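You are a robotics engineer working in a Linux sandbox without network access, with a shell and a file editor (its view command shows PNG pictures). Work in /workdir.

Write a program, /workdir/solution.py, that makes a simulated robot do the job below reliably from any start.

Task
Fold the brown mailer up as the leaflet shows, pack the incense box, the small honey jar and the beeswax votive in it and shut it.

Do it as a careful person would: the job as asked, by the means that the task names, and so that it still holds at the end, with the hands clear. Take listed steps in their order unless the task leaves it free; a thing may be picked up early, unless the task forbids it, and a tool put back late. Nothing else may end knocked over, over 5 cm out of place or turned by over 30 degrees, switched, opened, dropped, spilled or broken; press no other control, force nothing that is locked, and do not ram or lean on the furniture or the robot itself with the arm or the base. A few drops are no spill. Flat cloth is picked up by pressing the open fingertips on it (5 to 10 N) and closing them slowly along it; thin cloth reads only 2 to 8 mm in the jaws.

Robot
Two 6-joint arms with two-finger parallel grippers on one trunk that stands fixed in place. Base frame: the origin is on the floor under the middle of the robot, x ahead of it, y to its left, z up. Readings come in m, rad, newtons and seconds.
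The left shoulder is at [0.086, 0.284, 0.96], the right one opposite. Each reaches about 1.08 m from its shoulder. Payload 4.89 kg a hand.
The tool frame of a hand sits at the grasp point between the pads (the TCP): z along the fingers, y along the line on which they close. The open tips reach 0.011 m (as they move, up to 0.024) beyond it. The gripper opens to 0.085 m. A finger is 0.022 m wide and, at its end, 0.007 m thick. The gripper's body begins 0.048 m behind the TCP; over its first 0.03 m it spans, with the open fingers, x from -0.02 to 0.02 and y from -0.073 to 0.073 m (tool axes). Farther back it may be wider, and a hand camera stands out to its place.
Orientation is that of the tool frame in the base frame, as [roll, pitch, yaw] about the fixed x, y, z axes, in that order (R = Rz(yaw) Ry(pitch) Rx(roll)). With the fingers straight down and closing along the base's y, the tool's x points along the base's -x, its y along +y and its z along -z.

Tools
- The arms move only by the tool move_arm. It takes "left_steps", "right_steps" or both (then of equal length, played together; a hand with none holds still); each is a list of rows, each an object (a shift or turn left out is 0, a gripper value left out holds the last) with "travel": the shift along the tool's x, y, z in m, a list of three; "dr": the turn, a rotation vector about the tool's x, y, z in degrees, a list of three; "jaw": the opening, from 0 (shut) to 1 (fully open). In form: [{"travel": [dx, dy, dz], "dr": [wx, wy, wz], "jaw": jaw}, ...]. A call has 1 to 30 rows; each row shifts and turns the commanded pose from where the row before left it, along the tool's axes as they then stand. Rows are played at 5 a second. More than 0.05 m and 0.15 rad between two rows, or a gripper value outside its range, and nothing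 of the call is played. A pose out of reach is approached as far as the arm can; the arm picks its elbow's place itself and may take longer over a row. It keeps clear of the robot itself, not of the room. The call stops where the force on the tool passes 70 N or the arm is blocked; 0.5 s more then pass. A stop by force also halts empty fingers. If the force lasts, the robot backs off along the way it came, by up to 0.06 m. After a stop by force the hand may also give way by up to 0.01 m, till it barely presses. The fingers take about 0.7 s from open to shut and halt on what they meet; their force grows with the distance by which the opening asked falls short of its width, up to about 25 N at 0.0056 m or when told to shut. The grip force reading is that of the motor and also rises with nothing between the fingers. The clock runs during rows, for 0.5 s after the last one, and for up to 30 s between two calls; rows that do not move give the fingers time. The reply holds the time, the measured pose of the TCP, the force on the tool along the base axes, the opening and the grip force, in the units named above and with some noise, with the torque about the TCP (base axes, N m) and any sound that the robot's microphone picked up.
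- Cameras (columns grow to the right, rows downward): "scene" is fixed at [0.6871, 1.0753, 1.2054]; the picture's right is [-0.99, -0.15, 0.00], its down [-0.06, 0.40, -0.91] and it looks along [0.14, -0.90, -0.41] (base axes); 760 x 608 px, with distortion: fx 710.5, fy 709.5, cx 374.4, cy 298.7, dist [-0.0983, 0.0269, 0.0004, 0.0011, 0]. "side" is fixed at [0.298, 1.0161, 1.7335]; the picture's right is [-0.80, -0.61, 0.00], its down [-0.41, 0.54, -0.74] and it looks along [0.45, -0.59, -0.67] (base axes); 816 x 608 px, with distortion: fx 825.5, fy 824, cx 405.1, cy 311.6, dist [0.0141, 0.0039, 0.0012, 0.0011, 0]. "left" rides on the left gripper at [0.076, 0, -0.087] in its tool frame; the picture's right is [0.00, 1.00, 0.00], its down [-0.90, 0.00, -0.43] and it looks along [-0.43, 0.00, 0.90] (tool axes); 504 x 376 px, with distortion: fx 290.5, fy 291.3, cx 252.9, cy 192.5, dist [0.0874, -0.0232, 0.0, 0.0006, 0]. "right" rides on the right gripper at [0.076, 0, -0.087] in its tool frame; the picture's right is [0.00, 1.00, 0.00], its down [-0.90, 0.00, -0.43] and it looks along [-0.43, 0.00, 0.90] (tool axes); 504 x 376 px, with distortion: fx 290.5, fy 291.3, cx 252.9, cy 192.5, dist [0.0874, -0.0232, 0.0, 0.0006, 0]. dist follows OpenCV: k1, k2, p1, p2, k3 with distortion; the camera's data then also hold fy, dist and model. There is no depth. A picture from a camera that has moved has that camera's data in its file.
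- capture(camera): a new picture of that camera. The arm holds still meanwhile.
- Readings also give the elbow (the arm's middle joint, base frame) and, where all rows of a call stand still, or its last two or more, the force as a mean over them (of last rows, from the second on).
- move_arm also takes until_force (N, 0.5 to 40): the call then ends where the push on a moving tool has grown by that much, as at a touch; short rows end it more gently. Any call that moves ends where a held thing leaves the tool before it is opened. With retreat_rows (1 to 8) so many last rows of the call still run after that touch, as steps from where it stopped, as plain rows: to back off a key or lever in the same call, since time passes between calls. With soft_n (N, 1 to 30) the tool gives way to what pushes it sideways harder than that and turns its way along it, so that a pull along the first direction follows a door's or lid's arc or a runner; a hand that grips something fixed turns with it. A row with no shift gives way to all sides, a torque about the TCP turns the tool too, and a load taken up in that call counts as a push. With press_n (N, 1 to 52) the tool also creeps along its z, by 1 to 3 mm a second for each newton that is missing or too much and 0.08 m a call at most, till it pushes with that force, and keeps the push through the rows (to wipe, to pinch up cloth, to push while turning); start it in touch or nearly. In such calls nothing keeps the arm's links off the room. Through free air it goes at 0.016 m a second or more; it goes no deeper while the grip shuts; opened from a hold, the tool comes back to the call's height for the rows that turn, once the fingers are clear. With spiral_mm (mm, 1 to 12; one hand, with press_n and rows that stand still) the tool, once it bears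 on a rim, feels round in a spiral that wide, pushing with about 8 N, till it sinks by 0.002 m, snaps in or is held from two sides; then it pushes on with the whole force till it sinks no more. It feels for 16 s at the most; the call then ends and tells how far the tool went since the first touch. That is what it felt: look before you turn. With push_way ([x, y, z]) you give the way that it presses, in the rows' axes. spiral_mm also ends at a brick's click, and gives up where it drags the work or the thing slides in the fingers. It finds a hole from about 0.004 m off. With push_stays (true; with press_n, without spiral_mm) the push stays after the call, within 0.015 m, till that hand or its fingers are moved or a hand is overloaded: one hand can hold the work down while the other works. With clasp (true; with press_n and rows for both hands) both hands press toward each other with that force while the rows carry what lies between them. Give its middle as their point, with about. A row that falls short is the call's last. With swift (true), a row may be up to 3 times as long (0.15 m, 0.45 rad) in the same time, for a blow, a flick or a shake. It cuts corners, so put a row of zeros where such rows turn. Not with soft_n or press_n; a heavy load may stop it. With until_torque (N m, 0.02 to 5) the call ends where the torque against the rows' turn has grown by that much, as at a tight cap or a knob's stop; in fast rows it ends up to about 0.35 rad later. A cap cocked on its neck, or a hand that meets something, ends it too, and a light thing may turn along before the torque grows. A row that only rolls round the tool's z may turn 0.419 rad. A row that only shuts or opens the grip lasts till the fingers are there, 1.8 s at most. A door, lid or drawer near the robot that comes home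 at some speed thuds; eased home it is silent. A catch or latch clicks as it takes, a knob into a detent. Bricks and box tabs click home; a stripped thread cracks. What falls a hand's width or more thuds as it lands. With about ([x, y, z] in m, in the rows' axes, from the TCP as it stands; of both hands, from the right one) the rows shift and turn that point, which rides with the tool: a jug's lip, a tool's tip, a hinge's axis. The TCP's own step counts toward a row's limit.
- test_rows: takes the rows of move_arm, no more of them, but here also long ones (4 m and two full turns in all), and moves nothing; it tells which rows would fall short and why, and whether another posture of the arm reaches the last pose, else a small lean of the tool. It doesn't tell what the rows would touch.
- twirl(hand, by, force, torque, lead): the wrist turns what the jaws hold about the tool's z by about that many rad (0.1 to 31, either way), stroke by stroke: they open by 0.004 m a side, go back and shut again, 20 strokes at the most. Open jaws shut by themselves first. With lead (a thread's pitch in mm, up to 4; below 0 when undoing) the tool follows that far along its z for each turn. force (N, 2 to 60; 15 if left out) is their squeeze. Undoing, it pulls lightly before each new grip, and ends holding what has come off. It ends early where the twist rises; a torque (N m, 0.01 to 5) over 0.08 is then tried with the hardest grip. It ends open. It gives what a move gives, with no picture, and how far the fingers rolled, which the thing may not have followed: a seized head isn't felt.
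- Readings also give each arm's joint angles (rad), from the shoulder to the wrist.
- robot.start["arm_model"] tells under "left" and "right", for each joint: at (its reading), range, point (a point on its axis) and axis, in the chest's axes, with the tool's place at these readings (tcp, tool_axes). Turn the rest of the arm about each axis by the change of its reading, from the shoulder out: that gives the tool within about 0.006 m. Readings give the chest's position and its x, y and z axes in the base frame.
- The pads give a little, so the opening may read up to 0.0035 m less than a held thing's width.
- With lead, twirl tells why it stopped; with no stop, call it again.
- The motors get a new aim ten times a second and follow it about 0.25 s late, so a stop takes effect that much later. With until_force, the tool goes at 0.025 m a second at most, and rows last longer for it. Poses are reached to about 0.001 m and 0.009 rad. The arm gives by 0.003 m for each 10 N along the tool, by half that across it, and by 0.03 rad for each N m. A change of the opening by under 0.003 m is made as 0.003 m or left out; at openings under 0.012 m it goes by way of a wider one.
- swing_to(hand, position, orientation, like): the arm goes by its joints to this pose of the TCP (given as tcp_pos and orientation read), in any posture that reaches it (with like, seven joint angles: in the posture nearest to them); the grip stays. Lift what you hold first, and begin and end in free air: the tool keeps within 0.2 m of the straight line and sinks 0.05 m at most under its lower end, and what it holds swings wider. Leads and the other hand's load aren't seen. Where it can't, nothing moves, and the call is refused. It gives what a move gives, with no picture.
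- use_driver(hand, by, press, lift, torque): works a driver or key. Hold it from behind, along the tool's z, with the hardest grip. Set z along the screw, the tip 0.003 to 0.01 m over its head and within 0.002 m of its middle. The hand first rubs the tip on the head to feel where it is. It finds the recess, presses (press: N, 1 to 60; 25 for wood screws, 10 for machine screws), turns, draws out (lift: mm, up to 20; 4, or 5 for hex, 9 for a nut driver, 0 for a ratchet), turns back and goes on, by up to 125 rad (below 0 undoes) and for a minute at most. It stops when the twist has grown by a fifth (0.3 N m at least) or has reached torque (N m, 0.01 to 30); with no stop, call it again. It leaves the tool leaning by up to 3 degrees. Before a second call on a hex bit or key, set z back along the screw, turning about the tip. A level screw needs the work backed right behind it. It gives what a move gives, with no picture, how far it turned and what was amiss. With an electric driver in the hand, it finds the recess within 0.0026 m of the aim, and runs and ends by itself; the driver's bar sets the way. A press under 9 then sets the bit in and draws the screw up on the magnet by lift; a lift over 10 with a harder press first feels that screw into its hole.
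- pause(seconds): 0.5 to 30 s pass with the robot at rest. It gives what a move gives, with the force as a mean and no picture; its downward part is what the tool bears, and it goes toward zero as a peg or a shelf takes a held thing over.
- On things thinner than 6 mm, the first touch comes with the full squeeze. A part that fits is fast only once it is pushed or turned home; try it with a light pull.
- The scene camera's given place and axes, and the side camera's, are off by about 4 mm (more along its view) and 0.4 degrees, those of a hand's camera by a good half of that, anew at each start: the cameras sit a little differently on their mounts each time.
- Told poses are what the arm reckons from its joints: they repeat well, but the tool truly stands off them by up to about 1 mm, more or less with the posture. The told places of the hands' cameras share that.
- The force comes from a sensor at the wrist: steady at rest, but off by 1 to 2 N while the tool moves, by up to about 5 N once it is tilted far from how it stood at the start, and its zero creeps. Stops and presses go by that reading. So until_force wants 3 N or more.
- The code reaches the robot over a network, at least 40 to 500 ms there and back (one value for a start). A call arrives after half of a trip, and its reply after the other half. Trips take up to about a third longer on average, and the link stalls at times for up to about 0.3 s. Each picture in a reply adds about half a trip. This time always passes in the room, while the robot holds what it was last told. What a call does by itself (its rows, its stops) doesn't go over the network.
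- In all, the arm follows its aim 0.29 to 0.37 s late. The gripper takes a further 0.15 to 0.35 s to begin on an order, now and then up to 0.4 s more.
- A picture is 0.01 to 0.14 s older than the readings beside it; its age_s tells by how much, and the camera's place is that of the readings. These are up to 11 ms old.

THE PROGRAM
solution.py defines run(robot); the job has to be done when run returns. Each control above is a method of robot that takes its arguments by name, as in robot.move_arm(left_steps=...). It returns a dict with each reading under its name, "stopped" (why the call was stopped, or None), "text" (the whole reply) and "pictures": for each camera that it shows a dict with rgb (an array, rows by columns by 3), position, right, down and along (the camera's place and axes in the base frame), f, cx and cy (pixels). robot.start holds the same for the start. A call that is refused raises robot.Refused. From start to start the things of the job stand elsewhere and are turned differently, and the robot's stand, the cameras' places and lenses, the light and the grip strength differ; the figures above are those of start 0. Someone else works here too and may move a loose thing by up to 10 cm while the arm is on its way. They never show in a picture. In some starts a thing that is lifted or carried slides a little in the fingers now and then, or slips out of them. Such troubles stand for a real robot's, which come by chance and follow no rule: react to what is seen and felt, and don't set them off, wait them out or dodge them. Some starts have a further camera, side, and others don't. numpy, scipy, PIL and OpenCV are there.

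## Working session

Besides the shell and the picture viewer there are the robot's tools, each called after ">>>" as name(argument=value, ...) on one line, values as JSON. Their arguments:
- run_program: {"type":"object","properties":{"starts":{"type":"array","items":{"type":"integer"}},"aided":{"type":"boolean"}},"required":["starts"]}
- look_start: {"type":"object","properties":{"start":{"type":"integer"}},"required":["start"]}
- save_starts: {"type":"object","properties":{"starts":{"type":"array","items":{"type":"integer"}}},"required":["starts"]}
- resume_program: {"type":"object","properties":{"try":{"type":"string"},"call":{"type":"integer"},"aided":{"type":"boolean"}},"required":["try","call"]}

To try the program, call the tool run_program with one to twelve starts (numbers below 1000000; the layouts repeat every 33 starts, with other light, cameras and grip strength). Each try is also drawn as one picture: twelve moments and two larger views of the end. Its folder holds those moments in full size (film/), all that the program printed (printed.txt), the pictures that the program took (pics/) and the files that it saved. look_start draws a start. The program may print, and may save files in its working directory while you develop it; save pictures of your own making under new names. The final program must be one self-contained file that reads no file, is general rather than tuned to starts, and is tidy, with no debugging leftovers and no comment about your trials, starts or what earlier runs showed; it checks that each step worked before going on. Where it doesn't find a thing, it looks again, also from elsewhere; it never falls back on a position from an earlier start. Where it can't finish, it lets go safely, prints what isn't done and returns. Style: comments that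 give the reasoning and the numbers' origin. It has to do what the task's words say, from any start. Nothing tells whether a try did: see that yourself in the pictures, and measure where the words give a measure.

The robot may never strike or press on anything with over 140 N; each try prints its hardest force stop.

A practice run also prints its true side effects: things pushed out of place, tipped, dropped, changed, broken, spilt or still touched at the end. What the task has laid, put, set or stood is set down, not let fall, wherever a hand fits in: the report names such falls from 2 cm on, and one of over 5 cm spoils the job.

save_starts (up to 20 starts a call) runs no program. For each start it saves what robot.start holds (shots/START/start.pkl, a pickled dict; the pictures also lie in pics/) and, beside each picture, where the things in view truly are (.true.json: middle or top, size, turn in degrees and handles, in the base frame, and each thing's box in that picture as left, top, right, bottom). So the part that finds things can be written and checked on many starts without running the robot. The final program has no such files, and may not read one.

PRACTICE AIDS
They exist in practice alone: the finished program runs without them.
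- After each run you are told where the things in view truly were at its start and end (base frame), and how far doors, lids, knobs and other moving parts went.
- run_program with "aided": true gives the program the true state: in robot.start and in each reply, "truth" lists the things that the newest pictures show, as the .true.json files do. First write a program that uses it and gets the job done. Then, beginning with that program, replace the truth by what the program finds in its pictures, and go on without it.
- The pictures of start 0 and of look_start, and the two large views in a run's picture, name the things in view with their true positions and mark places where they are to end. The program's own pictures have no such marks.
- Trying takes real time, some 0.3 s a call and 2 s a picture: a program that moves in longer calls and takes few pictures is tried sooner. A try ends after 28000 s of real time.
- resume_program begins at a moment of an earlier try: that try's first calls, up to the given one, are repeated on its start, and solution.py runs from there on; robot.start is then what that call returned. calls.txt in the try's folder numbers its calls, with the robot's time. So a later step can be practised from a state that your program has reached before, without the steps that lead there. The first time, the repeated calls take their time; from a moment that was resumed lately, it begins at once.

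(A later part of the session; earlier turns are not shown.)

```bash
cd /workdir && ls && cat dev/core.py
```

```text
__pycache__
dev
pics
runs
shots
solution.py
start0
tmp
import re

import numpy as np
import cv2
from scipy.spatial.transform import Rotation as Rot

HANDS = ("left", "right")
X, Y, Z = np.eye(3)


def unit(v):
    v = np.asarray(v, float)
    return v / np.linalg.norm(v)


def rot(axis, degrees):
    return Rot.from_rotvec(unit(axis) * np.radians(degrees)).as_matrix()


def aim(z, y):
    """Tool axes with the fingers along z, closing as nearly as may be along y."""
    z = unit(z)
    y = unit(np.asarray(y, float) - z * np.dot(y, z))
    return np.column_stack([np.cross(y, z), y, z])


def wrap(degrees):
    return (degrees + 180.0) % 360.0 - 180.0


def sind(a):
    return np.sin(np.radians(a))


def cosd(a):
    return np.cos(np.radians(a))


class Trouble(Exception):
    pass


UPPER_ARM, FOREARM, WRIST_OFFSET, WRIST_LINK, TOOL_LENGTH = 425.0, 392.0, 134.0, 100.0, 242.0
SHOULDER = np.array([60.0, 420.0, 960.0])
JOINT_LOW = np.array([-2.9, -1.6, 0.25, -1.1, 0.17, -2.98])
JOINT_HIGH = np.array([2.9, 1.9, 2.8, 4.7, 2.9, 2.98])


def joints_for(hand, p, R):
    mirror = np.array([1.0, 1.0 if hand == "left" else -1.0, 1.0])
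    x, z = mirror * R[:, 0], mirror * R[:, 2]
    wrist = mirror * p - z * TOOL_LENGTH - SHOULDER
    radius = np.hypot(wrist[0], wrist[1])
    if radius < WRIST_OFFSET + 20:
        return None
    heading = np.arctan2(wrist[1], wrist[0]) + np.arcsin(WRIST_OFFSET / radius)
    out = np.array([np.cos(heading), np.sin(heading), 0.0])
    across = np.array([-out[1], out[0], 0.0])
    pitch = np.arctan2(-z @ out, -z[2])
    link = out * np.cos(pitch) - Z * np.sin(pitch)
    far, high = (wrist - link * WRIST_LINK) @ out, (wrist - link * WRIST_LINK)[2]
    c = (far ** 2 + high ** 2 - UPPER_ARM ** 2 - FOREARM ** 2) / (2 * UPPER_ARM * FOREARM)
    if abs(c) > 1:
        return None
    elbow = np.arccos(c)
    shoulder = np.arctan2(far, high) - np.arctan2(FOREARM * np.sin(elbow), UPPER_ARM + FOREARM * c)
    return np.array([-heading, shoulder, elbow, (shoulder + elbow - pitch + 1.335) % (2 * np.pi) - 1.335,
                     np.arccos(np.clip(-z @ across, -1, 1)), np.arctan2(x @ np.cross(z, link), -x @ link)])


def reachable(hand, p, R):
    q = joints_for(hand, p, R)
    return q is not None and bool(np.all((q > JOINT_LOW) & (q < JOINT_HIGH)))


def tip_reach(gap):
    """How far the tips stand beyond the TCP: they ride on 57 mm links."""
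    return np.sqrt(57.0 ** 2 - (gap / 2 - 6.0) ** 2) - 33.3


def tip_corners(gap):
    """The corners of both fingertips, in the tool frame."""
    t = tip_reach(gap)
    return np.array([[sx * x, sy * y, t - back] for sx in (-1, 1) for sy in (-1, 1)
                     for x, y, back in ((8.5, gap / 2 + 7, 0), (11, gap / 2 + 7, 2), (7.5, gap / 2 + 13, 9))])


def touching(point, R, push, gap=0.0):
    """The TCP's place at which the middle of the tips lies over `point`, seen along `push`, and they just touch it."""
    push = unit(push)
    middle = R @ [0, 0, tip_reach(gap)]
    lead = np.max(tip_corners(gap) @ R.T @ push) - middle @ push
    return point - middle - push * lead


class Arms:
    def __init__(self, robot):
        self.robot = robot
        self.read = dict(robot.start)
        self.goal = {h: self.pose(h) for h in HANDS}
        self.gap = {h: min(85.0, self.opening(h)) for h in HANDS}

    def pose(self, hand):
        return (np.array(self.read[hand + "_tcp_pos"]) * 1000,
                Rot.from_euler("xyz", self.read[hand + "_orientation"]).as_matrix())

    def force(self, hand):
        return np.array(self.read[hand + "_contact_force"])

    def opening(self, hand):
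        return self.read[hand + "_finger_gap"] * 1000

    def _rows(self, paths, step, turn):
        """Cut equally long lists of (place, axes, gap) into poses that are one row apart."""
        rows = {h: [] for h in paths}
        last = {h: (*self.goal[h], self.gap[h]) for h in paths}
        for ways in zip(*paths.values()):
            legs = {}
            count = 1
            for h, way in zip(paths, ways):
                p, R, gap = (*way, None)[:3]
                spin = Rot.from_matrix(last[h][1].T @ R).as_rotvec()
                legs[h] = (np.asarray(p, float), spin, last[h][2] if gap is None else gap)
                count = max(count, np.linalg.norm(p - last[h][0]) / step, np.degrees(np.linalg.norm(spin)) / turn)
            count = int(np.ceil(count - 1e-6))
            for h, (p, spin, gap) in legs.items():
                p0, R0, gap0 = last[h]
                for k in np.arange(1, count + 1) / count:
                    rows[h].append((p0 + (p - p0) * k, R0 @ Rot.from_rotvec(spin * k).as_matrix(), gap0 + (gap - gap0) * k))
                last[h] = rows[h][-1]
        return rows

    def move(self, paths, step=40.0, turn=8.0, carrying=False, **options):
        """Play the paths; True if they ran to their end, False if until_force ended them."""
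        rows = self._rows(paths, step, turn)
        for h, poses in rows.items():
            for p, R, _ in poses:
                if not reachable(h, p, R):
                    raise Trouble(f"the {h} hand can't reach {np.round(p)} {np.round(R[:, 2], 2)} {joints_for(h, p, R)}")
        slips = 0
        while any(rows.values()):
            steps = {}
            for h, poses in rows.items():
                p0, R0 = self.goal[h]
                steps[h + "_steps"] = []
                for p, R, gap in poses[:30]:
                    row = {"travel": (R0.T @ (p - p0) / 1000).tolist(),
                           "dr": Rot.from_matrix(R0.T @ R).as_rotvec(degrees=True).tolist()}
                    if abs(gap - self.gap[h]) > 1e-6:
                        row["jaw"] = float(np.clip(gap / 85, 0, 1))
                        self.gap[h] = gap
                    steps[h + "_steps"].append(row)
                    p0, R0 = p, R
                self.goal[h] = (p0, R0)
            self.read.update(self.robot.move_arm(**steps, **options))
            stopped = self.read["stopped"]
            self.note(stopped)
            if stopped:
                # A stop makes the measured pose the commanded one for both hands, so a hand that pressed has let up.
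                held = {h: (*self.goal[h], self.gap[h]) for h in HANDS if h not in rows}
                self.goal = {h: self.pose(h) for h in HANDS}
                if "as much as was asked" in stopped:
                    return False
                if "left the tool" not in stopped:
                    raise Trouble(stopped)
                if carrying:
                    raise Slip(stopped)
                # Card that slides off a finger counts as a lost load too: go on from the row that was cut short.
                row = re.search(r"row (\d+)", stopped)
                done = max(int(row.group(1)) - 1, 0) if row else 30
                if (slips := slips + 1) > 6:
                    raise Trouble(stopped)
                rest = {h: poses[min(done, len(poses) - 1):] for h, poses in rows.items()}
                count = len(next(iter(rest.values())))
                rows = self._rows({**rest, **{h: [pose] * count for h, pose in held.items()}}, step, turn)
                continue
            for h in rows:
                off = np.linalg.norm(self.pose(h)[0] - self.goal[h][0])
                if "out of reach" in self.read["text"] or off > 15 + 0.5 * np.linalg.norm(self.force(h)):
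                    self.goal[h] = self.pose(h)
                    raise Trouble(f"the {h} hand ended {off:.0f} mm short")
            rows = {h: poses[30:] for h, poses in rows.items()}
        return True

    def note(self, stopped):
        pass

    def go(self, hand, p, R=None, gap=None, **options):
        return self.move({hand: [(p, self.goal[hand][1] if R is None else R, gap)]}, **options)

    def shift(self, hand, by, **options):
        return self.go(hand, self.goal[hand][0] + by, **options)

    def rest(self, hand, gap=None, rows=2):
        self.move({hand: [(*self.goal[hand], gap)] * rows})


class Slip(Trouble):
    pass


# ---------------------------------------------------------------- the blank
CARD = 3.0
HALF_LENGTH, HALF_WIDTH, WALL, WALL_TOP, INNER, LID, FLAP = 103.2, 52.6, 61.0, 7.0, 60.0, 101.6, 55.3
EAR_HINGE, WING_HINGE = 99.8, 91.6


def _mirrored(half):
    return half + [(-x, y) for x, y in reversed(half)]


def _panels():
    """name: (parent, a point of the crease, its axis, outline), all as the blank lies flat."""
    back, lid, top = HALF_WIDTH + WALL, HALF_WIDTH + WALL + LID, HALF_LENGTH + WALL
    ear = [(EAR_HINGE, 55.3), (145, 55.3), (148.5, 59), (148.5, 96), (124, 110), (EAR_HINGE, 111.5)]
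    wing = [(WING_HINGE, 116), (100, 117.5), (110, 121.5), (120, 128), (131, 139.5), (140, 152), (146, 163), (146, 186),
            (141, 194), (WING_HINGE, 211)]
    panels = {
        "base": (None, (0, 0), X, _mirrored([(HALF_LENGTH, -HALF_WIDTH), (HALF_LENGTH, HALF_WIDTH)])),
        "front wall": ("base", (0, -HALF_WIDTH), -X,
                       _mirrored([(0.1, -103), (7, -106), (10.5, -back), (100.5, -back), (100.5, -HALF_WIDTH)])),
        "back wall": ("base", (0, HALF_WIDTH), X, _mirrored([(100.5, HALF_WIDTH), (100.5, back)])),
        "lid": ("back wall", (0, back), X, _mirrored([(92.5, back), (92.5, lid)])),
        "tuck flap": ("lid", (0, lid), X, _mirrored([(87.5, lid), (87.5, 251), (85.5, 260), (78, 268), (68, lid + FLAP)])),
    }
    for name, s in (("left ", -1), ("right ", 1)):
        def put(part, parent, x, outline):
            panels[name + part] = (parent, (s * x, 0), -s * Y, [(s * u, v) for u, v in outline])
        put("front ear", "front wall", EAR_HINGE, [(x, -y) for x, y in ear])
        put("back ear", "back wall", EAR_HINGE, ear)
        put("lid wing", "lid", WING_HINGE, wing)
        put("outer wall", "base", HALF_LENGTH, [(HALF_LENGTH, -53), (top + 1, -54), (top + 1, 54), (HALF_LENGTH, 53)])
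        put("wall top", name + "outer wall", top, [(top, -50), (top + WALL_TOP, -50), (top + WALL_TOP, 50), (top, 50)])
        end = top + WALL_TOP + INNER
        put("inner wall", name + "wall top", top + WALL_TOP, [(top + WALL_TOP, -50), (end, -47), (end, 47), (top + WALL_TOP, 50)])
    return panels


PANELS = _panels()


def panel_frames(angles):
    """For each panel (R, t): the flat blank's point (x, y, 0) goes to R p + t in the mailer's frame, z = 0 on the table."""
    frames = {}
    for name, (parent, at, axis, _) in PANELS.items():
        if parent is None:
            frames[name] = (np.eye(3), Z * CARD / 2)
            continue
        R, t = frames[parent]
        fold, at = rot(axis, angles.get(name, 0.0)), np.array([*at, 0.0])
        frames[name] = (R @ fold, t + R @ (at - fold @ at))
    return frames


class Place:
    """Where the mailer stands: x along its length, y toward the lid, the origin on the table under its middle."""

    def __init__(self, x, y, yaw, z=740.0):
        self.origin, self.yaw, self.R = np.array([x, y, z], float), yaw, rot(Z, yaw)

    def at(self, p):
        return self.origin + np.asarray(p, float) @ self.R.T

    def local(self, p):
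        return (np.asarray(p, float) - self.origin) @ self.R

    def path(self, poses):
        return [(self.at(p), self.R @ R, *gap) for p, R, *gap in poses]
```

```bash
cd /workdir && cat dev/job.py && cat dev/e10.py
```

```text
# ---------------------------------------------------------------- the job
DOWN = aim(-Z, Y)
FLATTEN = 160.0
GIVE = 2.4   # N that the arm pushes for each mm that it is sent past a touch


def leaning(toward, degrees, roll=0.0):
    """A hand that points down, its back end leant toward a level direction; unrolled, its camera is on that side."""
    axis = np.cross(Z, toward)
    return rot(axis, degrees) @ aim(-Z, -axis) @ rot(Z, roll)


class Job:
    def __init__(self, robot):
        self.a = Arms(robot)
        self.table = 740.0
        self.edge = 598.0
        self.place = None

    def side_of(self, hand):
        """+1 if that arm is on the side of the mailer's +x."""
        return 1 if (self.place.R[1, 0] > 0) == (hand == "left") else -1

    def travel(self, targets, height):
        """Up to that height over the table, across and down again; targets is {hand: (place, axes, gap)}."""
        a, paths = self.a, {}
        for h, (p, R, gap) in targets.items():
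            p0, R0 = a.goal[h]
            z = self.table + height
            paths[h] = [(np.r_[p0[:2], max(p0[2], z)], R0), (np.r_[p[:2], max(p[2], z)], R, gap), (p, R)]
        a.move(paths)

    def aside(self, *hands, height=250):
        self.travel({h: (np.array([520.0, 400.0 if h == "left" else -400.0, self.table + height]), DOWN, None) for h in hands}, height)

    def press(self, spots, force, height=60):
        """Set shut fingertips on the card; spots is {hand: (point, axes)}."""
        a = self.a
        touch = {h: (touching(p, R, -Z), R) for h, (p, R) in spots.items()}
        self.travel({h: (p + Z * 8, R, 0.0) for h, (p, R) in touch.items()}, height)
        self.bear(touch, force)

    def bear(self, touch, force):
        a = self.a
        zero = {h: a.force(h) for h in touch}
        a.move({h: [(p - Z * 2, R)] for h, (p, R) in touch.items()}, step=4)
        for _ in range(5):
            felt = {h: a.force(h) - zero[h] for h in touch}
            if all(f[2] > 0.85 * force and np.hypot(*f[:2]) < 1.5 + 0.08 * force for f in felt.values()):
                return
            steps = {h: np.r_[f[:2] * 0.25, -min((force - f[2]) / GIVE, 4 if f[2] < 2 else 14)] for h, f in felt.items()}
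            a.move({h: [(a.goal[h][0] + d, a.goal[h][1])] for h, d in steps.items()}, step=5)
        if any(f[2] < 0.5 * force for f in felt.values()):
            raise Trouble("the fingertips found nothing to press on")

    def lift(self, *hands, by=40):
        a = self.a
        goals = {h: [(a.pose(h)[0] + Z * 3, a.goal[h][1]), (a.pose(h)[0] + Z * by, a.goal[h][1])] for h in hands}
        a.move(goals)

    def slide(self, hand, spot, by):
        self.press({hand: (self.place.at(spot), DOWN)}, 12)
        self.a.shift(hand, np.r_[by, 0.0], step=15)
        self.lift(hand)

    def swivel(self, pivot, to, degrees, radius=120.0):
        """Two fingertips on the flat card turn it about its point `pivot`, which they take to `to`."""
        a = self.a
        start = self.place.at(pivot)

        def spots(k):
            turn = rot(Z, degrees * (k - 0.5))
            middle = start + np.r_[to - start[:2], 0.0] * k
            return {h: (middle + turn @ Y * s * radius, turn @ DOWN) for h, s in zip(HANDS, (1, -1))}
        self.press(spots(0), 12)
        sunk = {h: a.goal[h][0] - spots(0)[h][0] for h in HANDS}
        ks = np.linspace(0, 1, 2 + int(abs(degrees) / 5))[1:]
        a.move({h: [(spots(k)[h][0] + sunk[h], spots(k)[h][1]) for k in ks] for h in HANDS}, step=15)
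        self.lift(*HANDS)

    def hands(self):
        """The nearer arm, which gets the longer reaches, and the other one."""
        return HANDS if self.place.origin[1] >= 0 else HANDS[::-1]

    def hold_flap(self, hand, y, force=25):
        s = self.side_of(hand)
        self.press({hand: (self.place.at([s * 140, y, CARD]), leaning(self.place.R @ X * s, 36))}, force, height=100)

    def stroke(self, hand, hinge, flat, there, back, height=None):
        """Come up along the fingers, sweep through the knots `there`, dwell, ease off through `back` and draw away."""
        there, back = (self.place.path(sweep(hinge, flat, knots)) for knots in (there, [there[-1], *back]))
        before, after = ((p - R[:, 2] * 20, R, 0.0) for p, R, _ in (there[0], back[-1]))
        if height:
            self.travel({hand: before}, height)
        self.a.move({hand: [before, *there]}, step=25)
        for _ in range(6):
            if (short := self.a.pose(hand)[0][2] - there[-1][0][2]) < 0.7 or self.a.force(hand)[2] > 45:
                break
            self.a.shift(hand, -Z * min(short + 1, 4))
        self.a.rest(hand, rows=4)
        self.note("bent", *HANDS)
        self.a.move({hand: [*back, after]}, step=30)

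    def raise_back_wall(self):
        pusher, holder = self.hands()
        self.hold_flap(holder, -24, 32)
        x, hinge = 55 * self.side_of(holder), np.array([0, HALF_WIDTH, CARD / 2])
        self.stroke(pusher, hinge, Y, [*(under_edge(f, 218, 30, x) for f in (-3, 15, 30)), (55, 200, 11, 30, x), (132, 198, 9, 85, x)],
                    [(52, 200, 12, 22, x)], 100)
        self.note("lifted", *HANDS)
        self.stroke(pusher, hinge, Y, [on_wall(55, x), on_wall(125, x), on_wall(FLATTEN, x, 51)], [on_wall(125, x), on_wall(72, x)])
        self.lift(holder)

    def raise_front_wall(self):
        pusher, holder = self.hands()
        self.hold_flap(holder, 8, 32)
        x, hinge = 60 * self.side_of(holder), np.array([0, -HALF_WIDTH, CARD / 2])
        self.stroke(pusher, hinge, -Y, [*(under_edge(f, WALL, 42, x) for f in (-8, 17, 42)), on_wall(77, x), on_wall(125, x), on_wall(FLATTEN, x, 51)],
                    [on_wall(125, x), on_wall(72, x)], 100)
        self.lift(holder)

    def turn_by_flap(self, hand, goal, lean=0.0):
        """Take the upright tuck flap from above and turn the blank on the table to that place."""
        P, a = self.place, self.a
        grip = np.array([0.0, HALF_WIDTH + lean, 198.0])
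        turn = wrap(goal.yaw - P.yaw)
        options = [(roll, t) for roll in (90, -90) for t in (turn, turn - np.sign(turn) * 360)]

        def poses(roll, t):
            return [(P.at(grip) + (goal.at(grip) - P.at(grip)) * k, rot(Z, P.yaw + t * k + roll + 90) @ DOWN) for k in np.linspace(0, 1, 13)]
        roll, t = min(options, key=lambda o: max(abs(joints_for(hand, *ps)[5]) for ps in poses(*o)) + abs(o[1]) / 360)
        path = poses(roll, t)
        self.travel({hand: (*path[0], 85.0)}, 270)
        a.move({hand: [(*path[0], g) for g in (40, 10, 0, 0, 0)]})
        self.note("gripped", hand)
        a.move({hand: path})
        self.note("turned", hand)
        a.move({hand: [(*path[-1], g) for g in (20, 60, 60)]})
        a.shift(hand, Z * 60)
        self.aside(hand)

    def hold_base(self, hand, x=40, force=20):
        s, P = self.side_of(hand), self.place
        R = P.R @ mirror(s, [(X, rot(Y, 12) @ rot(X, 10) @ aim(-Z, -X))])[0][1]
        self.press({hand: (P.at([s * x, 0, CARD]), R)}, force, height=130)

    def play(self, hand, poses, **options):
        return self.a.move({hand: self.place.path(mirror(self.side_of(hand), poses))}, **options)

    def approach(self, hand, pose, height):
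        self.travel({hand: self.place.path(mirror(self.side_of(hand), [pose]))[0]}, height)

    def fold_ears(self, hand):
        for end, away in ((1, np.array([45.0, 15, 15])), (-1, np.array([0.0, -25, 15]))):
            there = [ear_pose(end, e) for e in np.linspace(-58, 155, 15)]
            back = [ear_pose(end, e) for e in (130, 110, 90, 70)]
            p, R, _ = there[0]
            self.approach(hand, (p + away, R, 0.0), 110)
            self.play(hand, there, step=25)
            self.a.rest(hand, rows=3)
            self.note("ear", *HANDS)
            self.play(hand, back + [(back[-1][0] + [60, -5 * end, 25], back[-1][1], 0.0)])
            self.note("ear let go", hand)

    def raise_side(self, hand):
        there = [side_pose(f, 0) for f in np.linspace(-4, 90, 10)] + [side_pose(90, f) for f in np.linspace(15, 105, 7)]
        back = [side_pose(*f) for f in ((90, 80), (88, 55), (65, 50), (38, 45))]
        p, R, _ = there[0]
        self.approach(hand, (p - Y * 25, R, 0.0), 100)
        self.play(hand, there[:10], step=25)
        self.note("side up", *HANDS)
        self.play(hand, there[10:], step=25)
        self.a.rest(hand, rows=3)
        self.note("side over", *HANDS)
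        self.play(hand, back + [(back[-1][0] + [25, -25, 10], back[-1][1], 0.0)])

    def start_roll(self, hand):
        there = [roll_pose(f, 55, 80) for f in (30, 50, 70, 90)]
        self.approach(hand, there[0], 150)
        self.play(hand, there + [roll_pose(90, f, f) for f in range(80, 141, 10)], step=20)
        self.note("half rolled", *HANDS)

    def finish_roll(self, hand):
        self.play(hand, [roll_pose(90, f, f) for f in (150, 160, 170)], step=20)
        self.note("rolled", *HANDS)
        self.play(hand, [(*roll_pose(90, 180, 180)[:2], 0.0)] * 4, step=20)
        self.note("pinched", *HANDS)

    def note(self, tag, *hands):
        pass


def under_edge(fold, length, slope, x, bite=13.0):
    """The knot at which a panel's free edge lies on the fingers' upper side, `bite` from their tips."""
    d = slope - fold
    return fold, length - bite * cosd(d) + 11 * sind(d), CARD / 2 + bite * sind(d) + 11 * cosd(d), slope, x


def on_wall(fold, x, radius=54.0):
    slope = min(88.0, fold - 35.0)
    return fold, radius - 11 * sind(fold - slope), CARD / 2 + 10.5 * cosd(fold - slope), slope, x


def sweep(hinge, flat, knots, step=7.0):
    """Poses of shut fingers that push a panel round a level crease; `flat` is the way in which the panel lay.

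    Each knot holds the panel's angle, the tips' distance from the crease along the panel and off its mid-plane, the
    slope of the hand, counted like the angle, and the tips' x.
    """
    axis, poses = np.cross(flat, Z), []
    for a, b in zip(knots, knots[1:]):
        count = int(np.ceil(max(abs(b[0] - a[0]) / step, 1)))
        for fold, radius, off, slope, x in np.linspace(a, b, count + 1)[int(bool(poses)):]:
            R = aim(-(rot(axis, slope) @ flat), axis)
            poses.append((hinge + X * x + rot(axis, fold) @ (flat * radius - Z * off) - R[:, 2] * tip_reach(0), R, 0.0))
    return poses


def mirror(s, poses):
    """Poses for the mailer's +x side, taken to the side s."""
    flip = np.array([s, 1.0, 1.0])
    return [(p * flip, R * flip[:, None] * [1, s, 1], *gap) for p, R, *gap in poses]


def heading(degrees):
    return np.array([cosd(degrees), sind(degrees), 0.0])


def ear_pose(end, fold):
    """Shut fingers low on the back (end = 1) or front (end = -1) ear."""
    k = (fold + 15) / 163
    R = leaning(heading(45 - 90 * k), 38, 45) if end > 0 else leaning(heading(70 * k - 70), 38, 90)
    along, out = heading(-end * fold), heading(end * (90 - fold))
    return touching(np.array([EAR_HINGE, end * HALF_WIDTH, 14]) + along * 38 + out * CARD / 2, R, -out), R, 0.0


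def on_inner_wall(outer, top, distance):
    """A point on the inner wall's outside, that far from its crease, and the normal there."""
    R, t = panel_frames({"right outer wall": outer, "right wall top": top / 2, "right inner wall": top / 2})["right inner wall"]
    return R @ [HALF_LENGTH + WALL + WALL_TOP + distance, 0, -CARD / 2] + t, -R[:, 2]


FINGERS = np.array([[sx * x, sy * y, tip_reach(0) - back] for back in range(0, 38, 2) for sx in (-1, 1) for sy in (-1, 1)
                    for x, y in ((11, 7), (7.5, 13 if back > 7 else 7))])


def side_pose(outer, top):
    """Shut fingers that come from the front, under the inner wall's edge at first and then on its face."""
    fold = outer + top
    point, out = on_inner_wall(outer, top, 42)
    R = leaning(heading(np.interp(fold, [15, 90], [-90, -55])), np.interp(fold, [15, 90, 195], [48, 55, 25]))
    points = (FINGERS - Z * tip_reach(0)) @ R.T + Y * np.interp(fold, [15, 90], [-46, -30])
    lead = np.max(points[points[:, 1] > -49] @ -out)
    return point + Y * np.interp(fold, [15, 90], [-46, -30]) + out * lead - R[:, 2] * tip_reach(0), R, 0.0


def roll_pose(outer, top, astride):
    """Open fingers, one on the inner wall, set as they must be to have the other on the outer wall at top = astride."""
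    down = np.interp(astride, [110, 150], [37, 47])
    across = np.array([HALF_LENGTH + CARD / 2 + 1, 0, WALL + CARD / 2 - down]) - on_inner_wall(90, astride, down)[0]
    gap = np.linalg.norm(across)
    R = aim(np.cross(-across, Y), -across) @ rot(Y, -12)
    return on_inner_wall(outer, top, down)[0] + across / 2 - R[:, 2] * tip_reach(gap), R, gap
def main(robot):
    j=Job(robot);a=j.a;h='left'
    j.look('start');loaded(a,'right',(2.4,0.1,8.5));a.gap[h]=44
    j.play(h,[roll_pose(90,f,f) for f in (130,140,150,160)],step=20);j.note("rolled",*HANDS)
    p,R,g=roll_pose(90,180,180)
    for k in range(4):
        j.play(h,[(p+Z*3,R,14),(p+Z*4,R,0.0),(p+Z*4,R,0.0),(p+Z*4,R,0.0)]);j.note(f'pinched',h)
        if a.opening(h)<10.5:break
        j.play(h,[(p,R,24)]*2);j.note('open',h)
    for d in (4,8,12,15,18,21):
        j.play(h,[(p-Z*d,R,0.0)]*2);j.note(f'down {d}',h)
        if a.force(h)[2]>50:break
    j.play(h,[(p-Z*3,R,0.0)]);j.note('eased',h)
    a.rest(h,25.0,rows=3);j.note('open',h)
    a.shift(h,Z*80);j.note('up',h)
    snap(a,'left')
```

```bash
cd /workdir && cat dev/dbg.py dev/chk.py dev/cam.py dev/mk.sh dev/logs.sh dev/film.py
```

```text
# ---------------------------------------------------------------- practice only
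import builtins, traceback
np.set_printoptions(precision=1, suppress=True, linewidth=200)
_LOG = []; DEC = 0
def log(*a):
    _LOG.append(' '.join(str(x) for x in a))
    open('log.txt', 'w').write('\n'.join(_LOG) + '\n')
def _note(self, stopped):
    self.calls = getattr(self, 'calls', 0) + 1
    extra = [l for l in self.read['text'].split('\n') if not l.startswith(('clock', 'left_', 'right_', 'chest', 'left joints', 'right joints', 'stops so', 'stopped'))]
    if extra: log('   text:', self.read['clock'], extra)
    if stopped and 'as much as was asked' not in stopped: log('   STOP:', self.read['clock'], stopped)
Arms.note = _note
class Counted:
    def __init__(s,r): s.r=r;s.n=0;s.start=r.start;s.Refused=r.Refused
    def __getattr__(s,k):
        f=getattr(s.r,k)
        def g(**kw):
            s.n+=1;return f(**kw)
        return g
def things(a): return {t['name'].replace('brown mailer ', ''): t for t in a.read.get('truth', [])}
def short(n): return n.replace('left ', 'L').replace('right ', 'R').replace(' wall', '').replace('lid ', '').replace('front ear', 'fe').replace('back ear', 'be').replace('wall ', '')
def true_angles(a):
    T = things(a); A = {n: t['now'] for n, t in T.items() if 'now' in t}
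    m = T.get('brown mailer')
    if m:
        P = Place(m['centre'][0] * 1000, m['centre'][1] * 1000, m['yaw'])
        for n, t in T.items():
            if n.endswith(' ear'):
                w = n.split()[1] + ' wall'; ax = np.array(t['axis']) @ P.R
                ax = ax * np.sign(ax[2]) if abs(ax[2]) > 0.05 else None
                if ax is not None: A.setdefault(w, np.degrees(np.arctan2(ax[2], ax[1] * (1 if w[0] == 'b' else -1))))
    return A
def true_place(a):
    T = things(a); m = T['brown mailer']; yaw = m['yaw']
    return Place(m['centre'][0] * 1000, m['centre'][1] * 1000, yaw)
def state(a, tag, *hands):
    T = things(a); m = T.get('brown mailer'); KNOWN.update(true_angles(a))
    s = f"{tag} #{a.robot.n} t={a.read['clock']} "
    if m: s += f"box {[round(v * 1000) for v in m['centre']]} {m['yaw']:.0f}" + (f" tilt {m['tilt']}" if m['tilt'] else '') + ' '
    s += ' '.join(f"{short(n)}={v:.{DEC}f}" for n, v in sorted(true_angles(a).items()) if abs(v) >= 1.5)
    for h in hands: s += f" | {h[0]} F{a.force(h)} e{a.pose(h)[0] - a.goal[h][0]} g{a.opening(h):.1f}"
    log(s)
def snap(a, *cams):
    for c in cams:
        o = a.robot.capture(camera=c)
        if 'truth' in o: a.read['truth'] = o['truth']
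    return o['pictures'][c]
def _jnote(self,tag,*h): state(self.a,tag,*h)
Job.note=_jnote
def _look(self,tag='',*h):
    state(self.a,tag,*h);self.place=true_place(self.a);return self.place
Job.look=_look
def loaded(a,h,e):a.goal[h]=(a.pose(h)[0]-np.array(e),a.goal[h][1]);a.gap[h]=0.0
KNOWN={}
_move=Arms.move
def _checked_travel(self,*args,_t=Job.travel,**kw):
    a=self.a;KNOWN.update(true_angles(a));job=self
    def move(paths,**o):
        rows=a._rows(paths,25,8);worst=(99,)
        for i in range(len(next(iter(rows.values())))):
            W={}
            for h in HANDS:
                p,R,g=rows[h][i] if h in rows else (*a.goal[h],a.gap[h])
                tips,rest=coarse(g);A=arm_pts(h,p,R);W[h]={'h':np.vstack([tips,rest])[::2]@R.T+p,**({'arm':A[::2]} if A is not None else {})}
                if h in rows and 1<i<len(rows[h])-1 and job.place is not None:
                    for k,d in {**card_clear(W[h],job.place,KNOWN,8),**table_clear(W[h],job.edge,4)}.items():worst=min(worst,(round(d),h,i,len(rows[h]),k))
            d=hands_clear(*W.values())
            if d<25:worst=min(worst,(round(d-17),'hands-17',i))
        if worst[0]<8:log('   CLOSE',worst,[f.name for f in traceback.extract_stack()[-5:-2]])
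        del a.move
        return a.move(paths,**o)
    a.move=move
    return _t(self,*args,**kw)
Job.travel=_checked_travel
def run(robot):
    try:
        main(Counted(robot))
    except Exception:
        log(traceback.format_exc()[-700:])
"""offline clearance checks and drawing"""
import numpy as np,cv2
def boxpts(lo,hi,d=4):
    ax=[np.linspace(a,b,max(2,int(np.ceil((b-a)/d))+1)) for a,b in zip(lo,hi)]
    G=np.stack(np.meshgrid(*ax,indexing='ij'),-1).reshape(-1,3)
    return G[((G==lo)|(G==hi)).any(1)]
def bar(a,b,w,hx,d=4):
    a,b=np.array(a,float),np.array(b,float);L=np.linalg.norm(b-a);u=(b-a)/L;n=np.array([-u[1],u[0]])
    P=boxpts([-hx,-w/2,-w/3],[hx,w/2,L+w/3],d);yz=a+P[:,1:2]*n+P[:,2:3]*u
    return np.column_stack([P[:,0],yz])
def cyl(a,b,r,d=8):
    a,b=np.array(a,float),np.array(b,float);u=unit(b-a);n=unit(np.cross(u,[0.3,0.5,0.81]));m=np.cross(u,n)
    t=np.linspace(0,2*np.pi,int(2*np.pi*r/d),endpoint=False);ring=np.outer(np.cos(t),n)+np.outer(np.sin(t),m)
    out=[a+(b-a)*k+ring*r for k in np.linspace(0,1,int(np.linalg.norm(b-a)/d)+2)]
    out+=[e+ring*r*k for e in(a,b) for k in(0.3,0.65)]
    return np.vstack(out)
_H={}
def hand_parts(gap):
    gap=round(gap)
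    if gap in _H:return _H[gap]
    t=tip_reach(gap);g=gap/2;drv=(np.interp(gap,[0,42,85],[57,64,64]),np.interp(gap,[0,42,85],[-66,-79,-92]))
    pad=boxpts([-11,g,t-37.5],[11,g+7,t],2);pad=pad[~((abs(pad[:,0])>9)&(pad[:,2]>t-1))]
    fing=np.vstack([pad,boxpts([-7.5,g+7,t-37.5],[7.5,g+13,t-8],2.5)])
    kn=np.vstack([bar((g+7,t-44),(g+23,t-49),13,13.5),bar((g+7,t-50),(13,-80),12,19.5),bar((g+23,t-50),drv,13,10),bar(drv,(32,-92),13,8)])
    mir=lambda P:np.vstack([P,P*[1,-1,1]])
    palm=np.vstack([boxpts([-15,-16,-70],[15,16,-48]),boxpts([-15,-40,-100],[15,40,-72])])
    parts={'f+':fing,'f-':fing*[1,-1,1],'knuckle':np.vstack([mir(kn),palm]),'body':cyl([0,0,-100],[0,0,-200],39),
           'block':boxpts([-55,-20,-122],[-30,20,-85],6),'cam':np.vstack([boxpts([66,-16,-116],[99,16,-84],6),boxpts([38,-8,-124],[66,8,-104],6)])}
    _H[gap]=parts;return parts
def arm_pts(hand,p,R):
    q=joints_for(hand,p,R)
    if q is None:return None
    m=np.array([1,1 if hand=='left' else -1,1.]);hd=-q[0];r=np.array([np.cos(hd),np.sin(hd),0]);a=np.array([-r[1],r[0],0])
    d=lambda t:r*np.sin(t)+Z*np.cos(t)
    e=SHOULDER+425*d(q[1]);w=e+392*d(q[1]+q[2]);u=d(q[1]+q[2]-q[3]+np.pi/2);w1=w-a*134;w2=w1+u*100;z=m*R[:,2]
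    return m*np.vstack([cyl(e-a*7,w-a*7,45,16),cyl(w+a*52,w-a*90,42,14),cyl(w1-u*58,w1+u*55,42,14),cyl(w2-z*58,w2+z*45,42,14)])
def hand_world(hand,p,R,gap):
    out={k:v@R.T+p for k,v in hand_parts(gap).items()}
    A=arm_pts(hand,p,R)
    if A is not None:out['arm']=A
    return out
def poly_sd(P,poly):
    poly=np.array(poly,float);a=poly;b=np.roll(poly,-1,0);e=b-a
    w=P[:,None]-a;t=np.clip((w*e).sum(-1)/(e*e).sum(-1),0,1);d=np.linalg.norm(w-t[...,None]*e,axis=-1).min(1)
    c=((a[:,1]>P[:,1:2])!=(b[:,1]>P[:,1:2]))&(P[:,0:1]<a[:,0]+(P[:,1:2]-a[:,1])*e[:,0]/np.where(e[:,1]==0,1e-9,e[:,1]))
    return np.where(c.sum(1)%2,-d,d)
def card_clear(parts,place,angles,lim=8):
    """distance of each hand part to each panel; negative = how deep the panel cuts in (in-plane)"""
    res={};fr=panel_frames(angles)
    for k,P in parts.items():
        L=place.local(P)
        for n,(R,t) in fr.items():
            Q=(L-t)@R;poly=np.array(PANELS[n][3]);near=(abs(Q[:,2])<lim+30)&(Q[:,:2]>poly.min(0)-lim).all(1)&(Q[:,:2]<poly.max(0)+lim).all(1)
            if not near.any():continue
            Q=Q[near];s=poly_sd(Q[:,:2],poly);d=np.hypot(np.maximum(s,0),np.maximum(abs(Q[:,2])-1.5,0)).min()
            ins=Q[s<0,2]
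            if d<2.5 and len(ins) and ins.min()<1.5 and ins.max()>-1.5:
                d=-min(ins.max()+1.5,1.5-ins.min(),-s[abs(Q[:,2])<4].min() if (abs(Q[:,2])<4).any() else 0)
            if d<lim:res[k,n]=d
    return res
def table_clear(parts,edge,lim=8):
    res={}
    for k,P in parts.items():
        dx,dz=edge-P[:,0],P[:,2]-740
        d=np.where((dx<0)&(dz<0),np.maximum(dx,dz),np.hypot(np.maximum(dx,0),np.maximum(dz,0))).min()
        if d<lim:res[k,'table']=d
    return res
def hands_clear(A,B):
    from scipy.spatial import cKDTree
    return cKDTree(np.vstack(list(A.values()))).query(np.vstack(list(B.values())))[0].min()
def report(tag,poses,place,angles,edge=600,lim=6):
    W={h:hand_world(h,*ps) for h,ps in poses.items()};s=tag+': '
    for h in W:
        r={**card_clear(W[h],place,angles,lim),**table_clear(W[h],edge,lim)};q=joints_for(h,*poses[h][:2])
        s+=f"[{h[0]}{'' if reachable(h,*poses[h][:2]) else ' UNREACH'} q={np.round(q[2:],1) if q is not None else None}] "+' '.join(f"{k}/{n.replace('left ','L').replace('right ','R').replace(' wall','')}:{d:.0f}" for (k,n),d in r.items())+' '
    if len(W)==2:s+=f" hands {hands_clear(*W.values()):.0f}"
    print(s)
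def draw(poses,place,angles,views=((0,0),(90,0),(0,90)),size=420,scale=1.0,centre=(0,0,70),edge=600):
    ims=[];fr=panel_frames(angles)
    for az,el in views:
        V=rot(X,el-90)@rot(Z,-az);im=np.full((size,size,3),255,np.uint8)
        pr=lambda L:(((L-centre)@V.T)[:,:2]*[scale,-scale]+size/2).round().astype(np.int32)
        cv2.polylines(im,[pr(place.local([[edge,-400,740],[edge,500,740],[1000,500,740],[1000,-400,740]]))],True,(160,160,0))
        for h,ps in poses.items():
            for k,P in hand_world(h,*ps).items():
                uv=pr(place.local(P));uv=uv[((uv>=0)&(uv<size)).all(1)];im[uv[:,1],uv[:,0]]=(200,0,0) if h=='left' else (0,0,200)
        for n,(R,t) in fr.items():
            cv2.polylines(im,[pr(np.column_stack([PANELS[n][3],np.zeros(len(PANELS[n][3]))])@R.T+t)],True,(0,110,0),1,cv2.LINE_AA)
        ims.append(im)
    return np.hstack(ims)
_C={}
def coarse(gap):
    gap=round(gap)
    if gap not in _C:
        out={}
        for k,P in hand_parts(gap).items():
            _,i=np.unique(np.round(P/4.5),axis=0,return_index=True);out[k]=P[i]
        t=tip_reach(gap);F=np.vstack([out.pop('f+'),out.pop('f-')]);tip=F[:,2]>t-22
        _C[gap]=(F[tip],np.vstack([F[~tip]]+list(out.values())))
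    return _C[gap]
def clear(p,R,gap,angle_sets,skip=(),lim=25,table=True,edge_y=None):
    """least clearance (mailer frame) of the hand from the card; the tips may touch the panels in skip"""
    tips,rest=(P@R.T+p for P in coarse(gap));best=(lim,'')
    for angles in angle_sets:
        for n,(Q,t) in panel_frames(angles).items():
            L=((rest if n in skip else np.vstack([tips,rest]))-t)@Q;poly=np.array(PANELS[n][3])
            L=L[(abs(L[:,2])<best[0]+1.5)&(L[:,:2]>poly.min(0)-lim).all(1)&(L[:,:2]<poly.max(0)+lim).all(1)] if best[0]>3 else L[(abs(L[:,2])<4.5)&(L[:,:2]>poly.min(0)-3).all(1)&(L[:,:2]<poly.max(0)+3).all(1)]
            if not len(L):continue
            s=poly_sd(L[:,:2],poly);d=np.hypot(np.maximum(s,0),np.maximum(abs(L[:,2])-1.5,0)).min()
            if d<1.5 and (abs(L[:,2])<3).any():d=min(d,s[abs(L[:,2])<3].min())
            if d<best[0]:best=(d,n)
    if table:
        d=rest[:,2] if edge_y is None else np.maximum(rest[:,2],edge_y-rest[:,1])
        if d.min()<best[0]:best=(d.min(),'table')
    return best

import json,glob,pickle,numpy as np,cv2
def load_pic(path):
    j=json.load(open(path.replace('.png','.json')))
    j['rgb']=cv2.imread(path)[:,:,::-1].copy()
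    return j
def project(cam,P):
    P=np.asarray(P,float)-np.asarray(cam['position'])
    z=P@np.asarray(cam['along']);x=P@np.asarray(cam['right'])/z;y=P@np.asarray(cam['down'])/z
    k1,k2,p1,p2,k3=cam.get('dist',[0]*5)
    r2=x*x+y*y;s=1+r2*(k1+r2*(k2+r2*k3))
    u=x*s+2*p1*x*y+p2*(r2+2*x*x);v=y*s+p1*(r2+2*y*y)+2*p2*x*y
    uv=np.stack([cam['f']*u+cam['cx'],cam.get('fy',cam['f'])*v+cam['cy']],-1)
    uv[(z<=0)|(r2>1.6)]=-1000
    return uv
def rectify(cam,origin,ex,ey,nx,ny):
    i,j=np.meshgrid(np.arange(nx),np.arange(ny))
    P=np.asarray(origin)+i[...,None]*np.asarray(ex)+j[...,None]*np.asarray(ey)
    uv=project(cam,P).astype(np.float32)
    return cv2.remap(cam['rgb'],uv[...,0],uv[...,1],cv2.INTER_CUBIC)
def truth(i):
    th={}
    for f in sorted(glob.glob(f'/workdir/shots/{i}/pics/*.true.json')):
        for t in json.load(open(f))['things']: th[t['name']]=t
    return th
def start(i): return pickle.load(open(f'/workdir/shots/{i}/start.pkl','rb'))
#!/bin/bash
cd /workdir; cat "$@" > solution.py; python3 -m py_compile solution.py
#!/bin/bash
cd /workdir; n=${1:-$(ls runs | tail -1 | cut -d_ -f1)}; date
for d in runs/${n}_*; do echo "== $d"; cut -c1-${2:-260} $d/log.txt; done
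import sys,glob,cv2,numpy as np
# film.py run kind idx... : montage of frames
d=sorted(glob.glob('/workdir/runs/'+sys.argv[1]+'*'))[-1]
kind=sys.argv[2]
fs=sorted(glob.glob(d+'/film/*.png')) if kind=='film' else sorted(glob.glob(d+f'/pics/*{kind}.png'))
idx=[int(a) for a in sys.argv[3:]] or range(len(fs))
ims=[]
for i in idx:
    im=cv2.imread(fs[i]);im=cv2.resize(im,(640,int(640*im.shape[0]/im.shape[1])),interpolation=cv2.INTER_AREA if im.shape[1]>640 else cv2.INTER_CUBIC)
    cv2.putText(im,fs[i].split('/')[-1],(5,20),0,0.6,(0,255,255),2);ims.append(im)
H=max(i.shape[0] for i in ims);ims=[np.pad(i,((0,H-i.shape[0]),(0,0),(0,0))) for i in ims]
n=min(3,len(ims)) if len(ims)!=4 else 2
while len(ims)%n: ims.append(np.zeros_like(ims[0]))
cv2.imwrite('/workdir/tmp/a.png',np.vstack([np.hstack(ims[j:j+n]) for j in range(0,len(ims),n)]));print(len(fs))
```

```bash
cd /workdir && ls runs | tail -5 && ls runs/033_start16 runs/033_start16/film | head -40 && cat runs/033_start16/log.txt | cut -c1-250
```

```text
029_start16
030_start16
031_start16
032_start16
033_start16
runs/033_start16:
calls.txt
film
film.png
log.txt
pics
printed.txt
solution.py

runs/033_start16/film:
00_236s.png
01_236s.png
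02_236s.png
03_249s.png
04_249s.png
05_249s.png
06_249s.png
07_249s.png
08_249s.png
09_252s.png
10_252s.png
11_252s.png
start #0 t=237.3 box [634, 98, 741] -92 back=84 front=86 Lbe=90 Lfe=90 Linner=29 Louter=90 Ltop=90 Rbe=84 Rfe=82
rolled #1 t=238.9 box [634, 98, 741] -92 back=84 front=86 Lbe=90 Lfe=90 Linner=68 Louter=90 Ltop=91 Rbe=84 Rfe=82 | l F[0.7 1.8 3.7] e[ 0.5 -0.7 -0. ] g26.4 | r F[-1.5 -0.4 21.9] e[ 2.4 -0.1  8.5] g0.0
pinched #2 t=240.6 box [634, 98, 741] -92 back=84 front=86 Lbe=90 Lfe=90 Linner=108 Louter=90 Ltop=72 Rbe=84 Rfe=82 | l F[-1.1  4.5  2.6] e[-0.2  0.6 -0.6] g9.2
down 4 #3 t=241.8 box [634, 98, 741] -92 back=84 front=86 Lbe=90 Lfe=90 Linner=108 Louter=90 Ltop=72 Rbe=84 Rfe=82 | l F[-6.9  7.  20.6] e[-0.3  0.5  7.3] g9.2
down 8 #4 t=242.9 box [634, 98, 741] -92 back=84 front=86 Lbe=90 Lfe=90 Linner=108 Louter=90 Ltop=73 Rbe=84 Rfe=82 | l F[-7.3  5.3 29.2] e[-0.3  0.6 11.2] g9.2
down 12 #5 t=244.1 box [634, 98, 741] -92 back=84 front=86 Lbe=90 Lfe=90 Linner=103 Louter=90 Ltop=78 Rbe=84 Rfe=82 | l F[-9.4  6.3 36.7] e[-0.5  0.3 14.4] g9.6
   text: 245.3 ['heard: click, click']
down 15 #6 t=245.3 box [634, 98, 741] -92 back=86 front=87 Lbe=90 Lfe=90 Linner=98 Louter=90 Ltop=82 Rbe=84 Rfe=82 | l F[-11.5   7.8  40.9] e[-0.4  0.2 16.6] g9.6
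down 18 #7 t=246.4 box [634, 98, 741] -92 back=87 front=87 Lbe=90 Lfe=90 Linner=96 Louter=90 Ltop=84 Rbe=84 Rfe=82 | l F[-7.2  7.2 42.8] e[ 0.2  0.2 17.6] g9.6
down 21 #8 t=247.6 box [634, 98, 741] -92 back=87 front=87 Lbe=90 Lfe=90 Linner=95 Louter=90 Ltop=86 Rbe=84 Rfe=82 | l F[-7.7  6.9 43. ] e[ 0.5  0.3 17.6] g9.2
eased #9 t=248.5 box [634, 98, 741] -92 back=87 front=87 Lbe=90 Lfe=90 Linner=94 Louter=90 Ltop=86 Rbe=84 Rfe=82 | l F[1.9 4.5 1. ] e[ 0.7  0.4 -0.6] g9.2
open #10 t=250.7 box [634, 98, 741] -92 back=88 front=88 Lbe=89 Lfe=89 Linner=94 Louter=90 Ltop=85 Rbe=84 Rfe=82 | l F[-0.5  0.3  0.7] e[-0.4 -1.3 -0.4] g25.2
up #11 t=251.8 box [634, 98, 741] -92 back=88 front=88 Lbe=89 Lfe=89 Linner=94 Louter=90 Ltop=85 Rbe=84 Rfe=82 | l F[-0.2  1.   0.4] e[-0.4 -0.6 -1.4] g25.2
```

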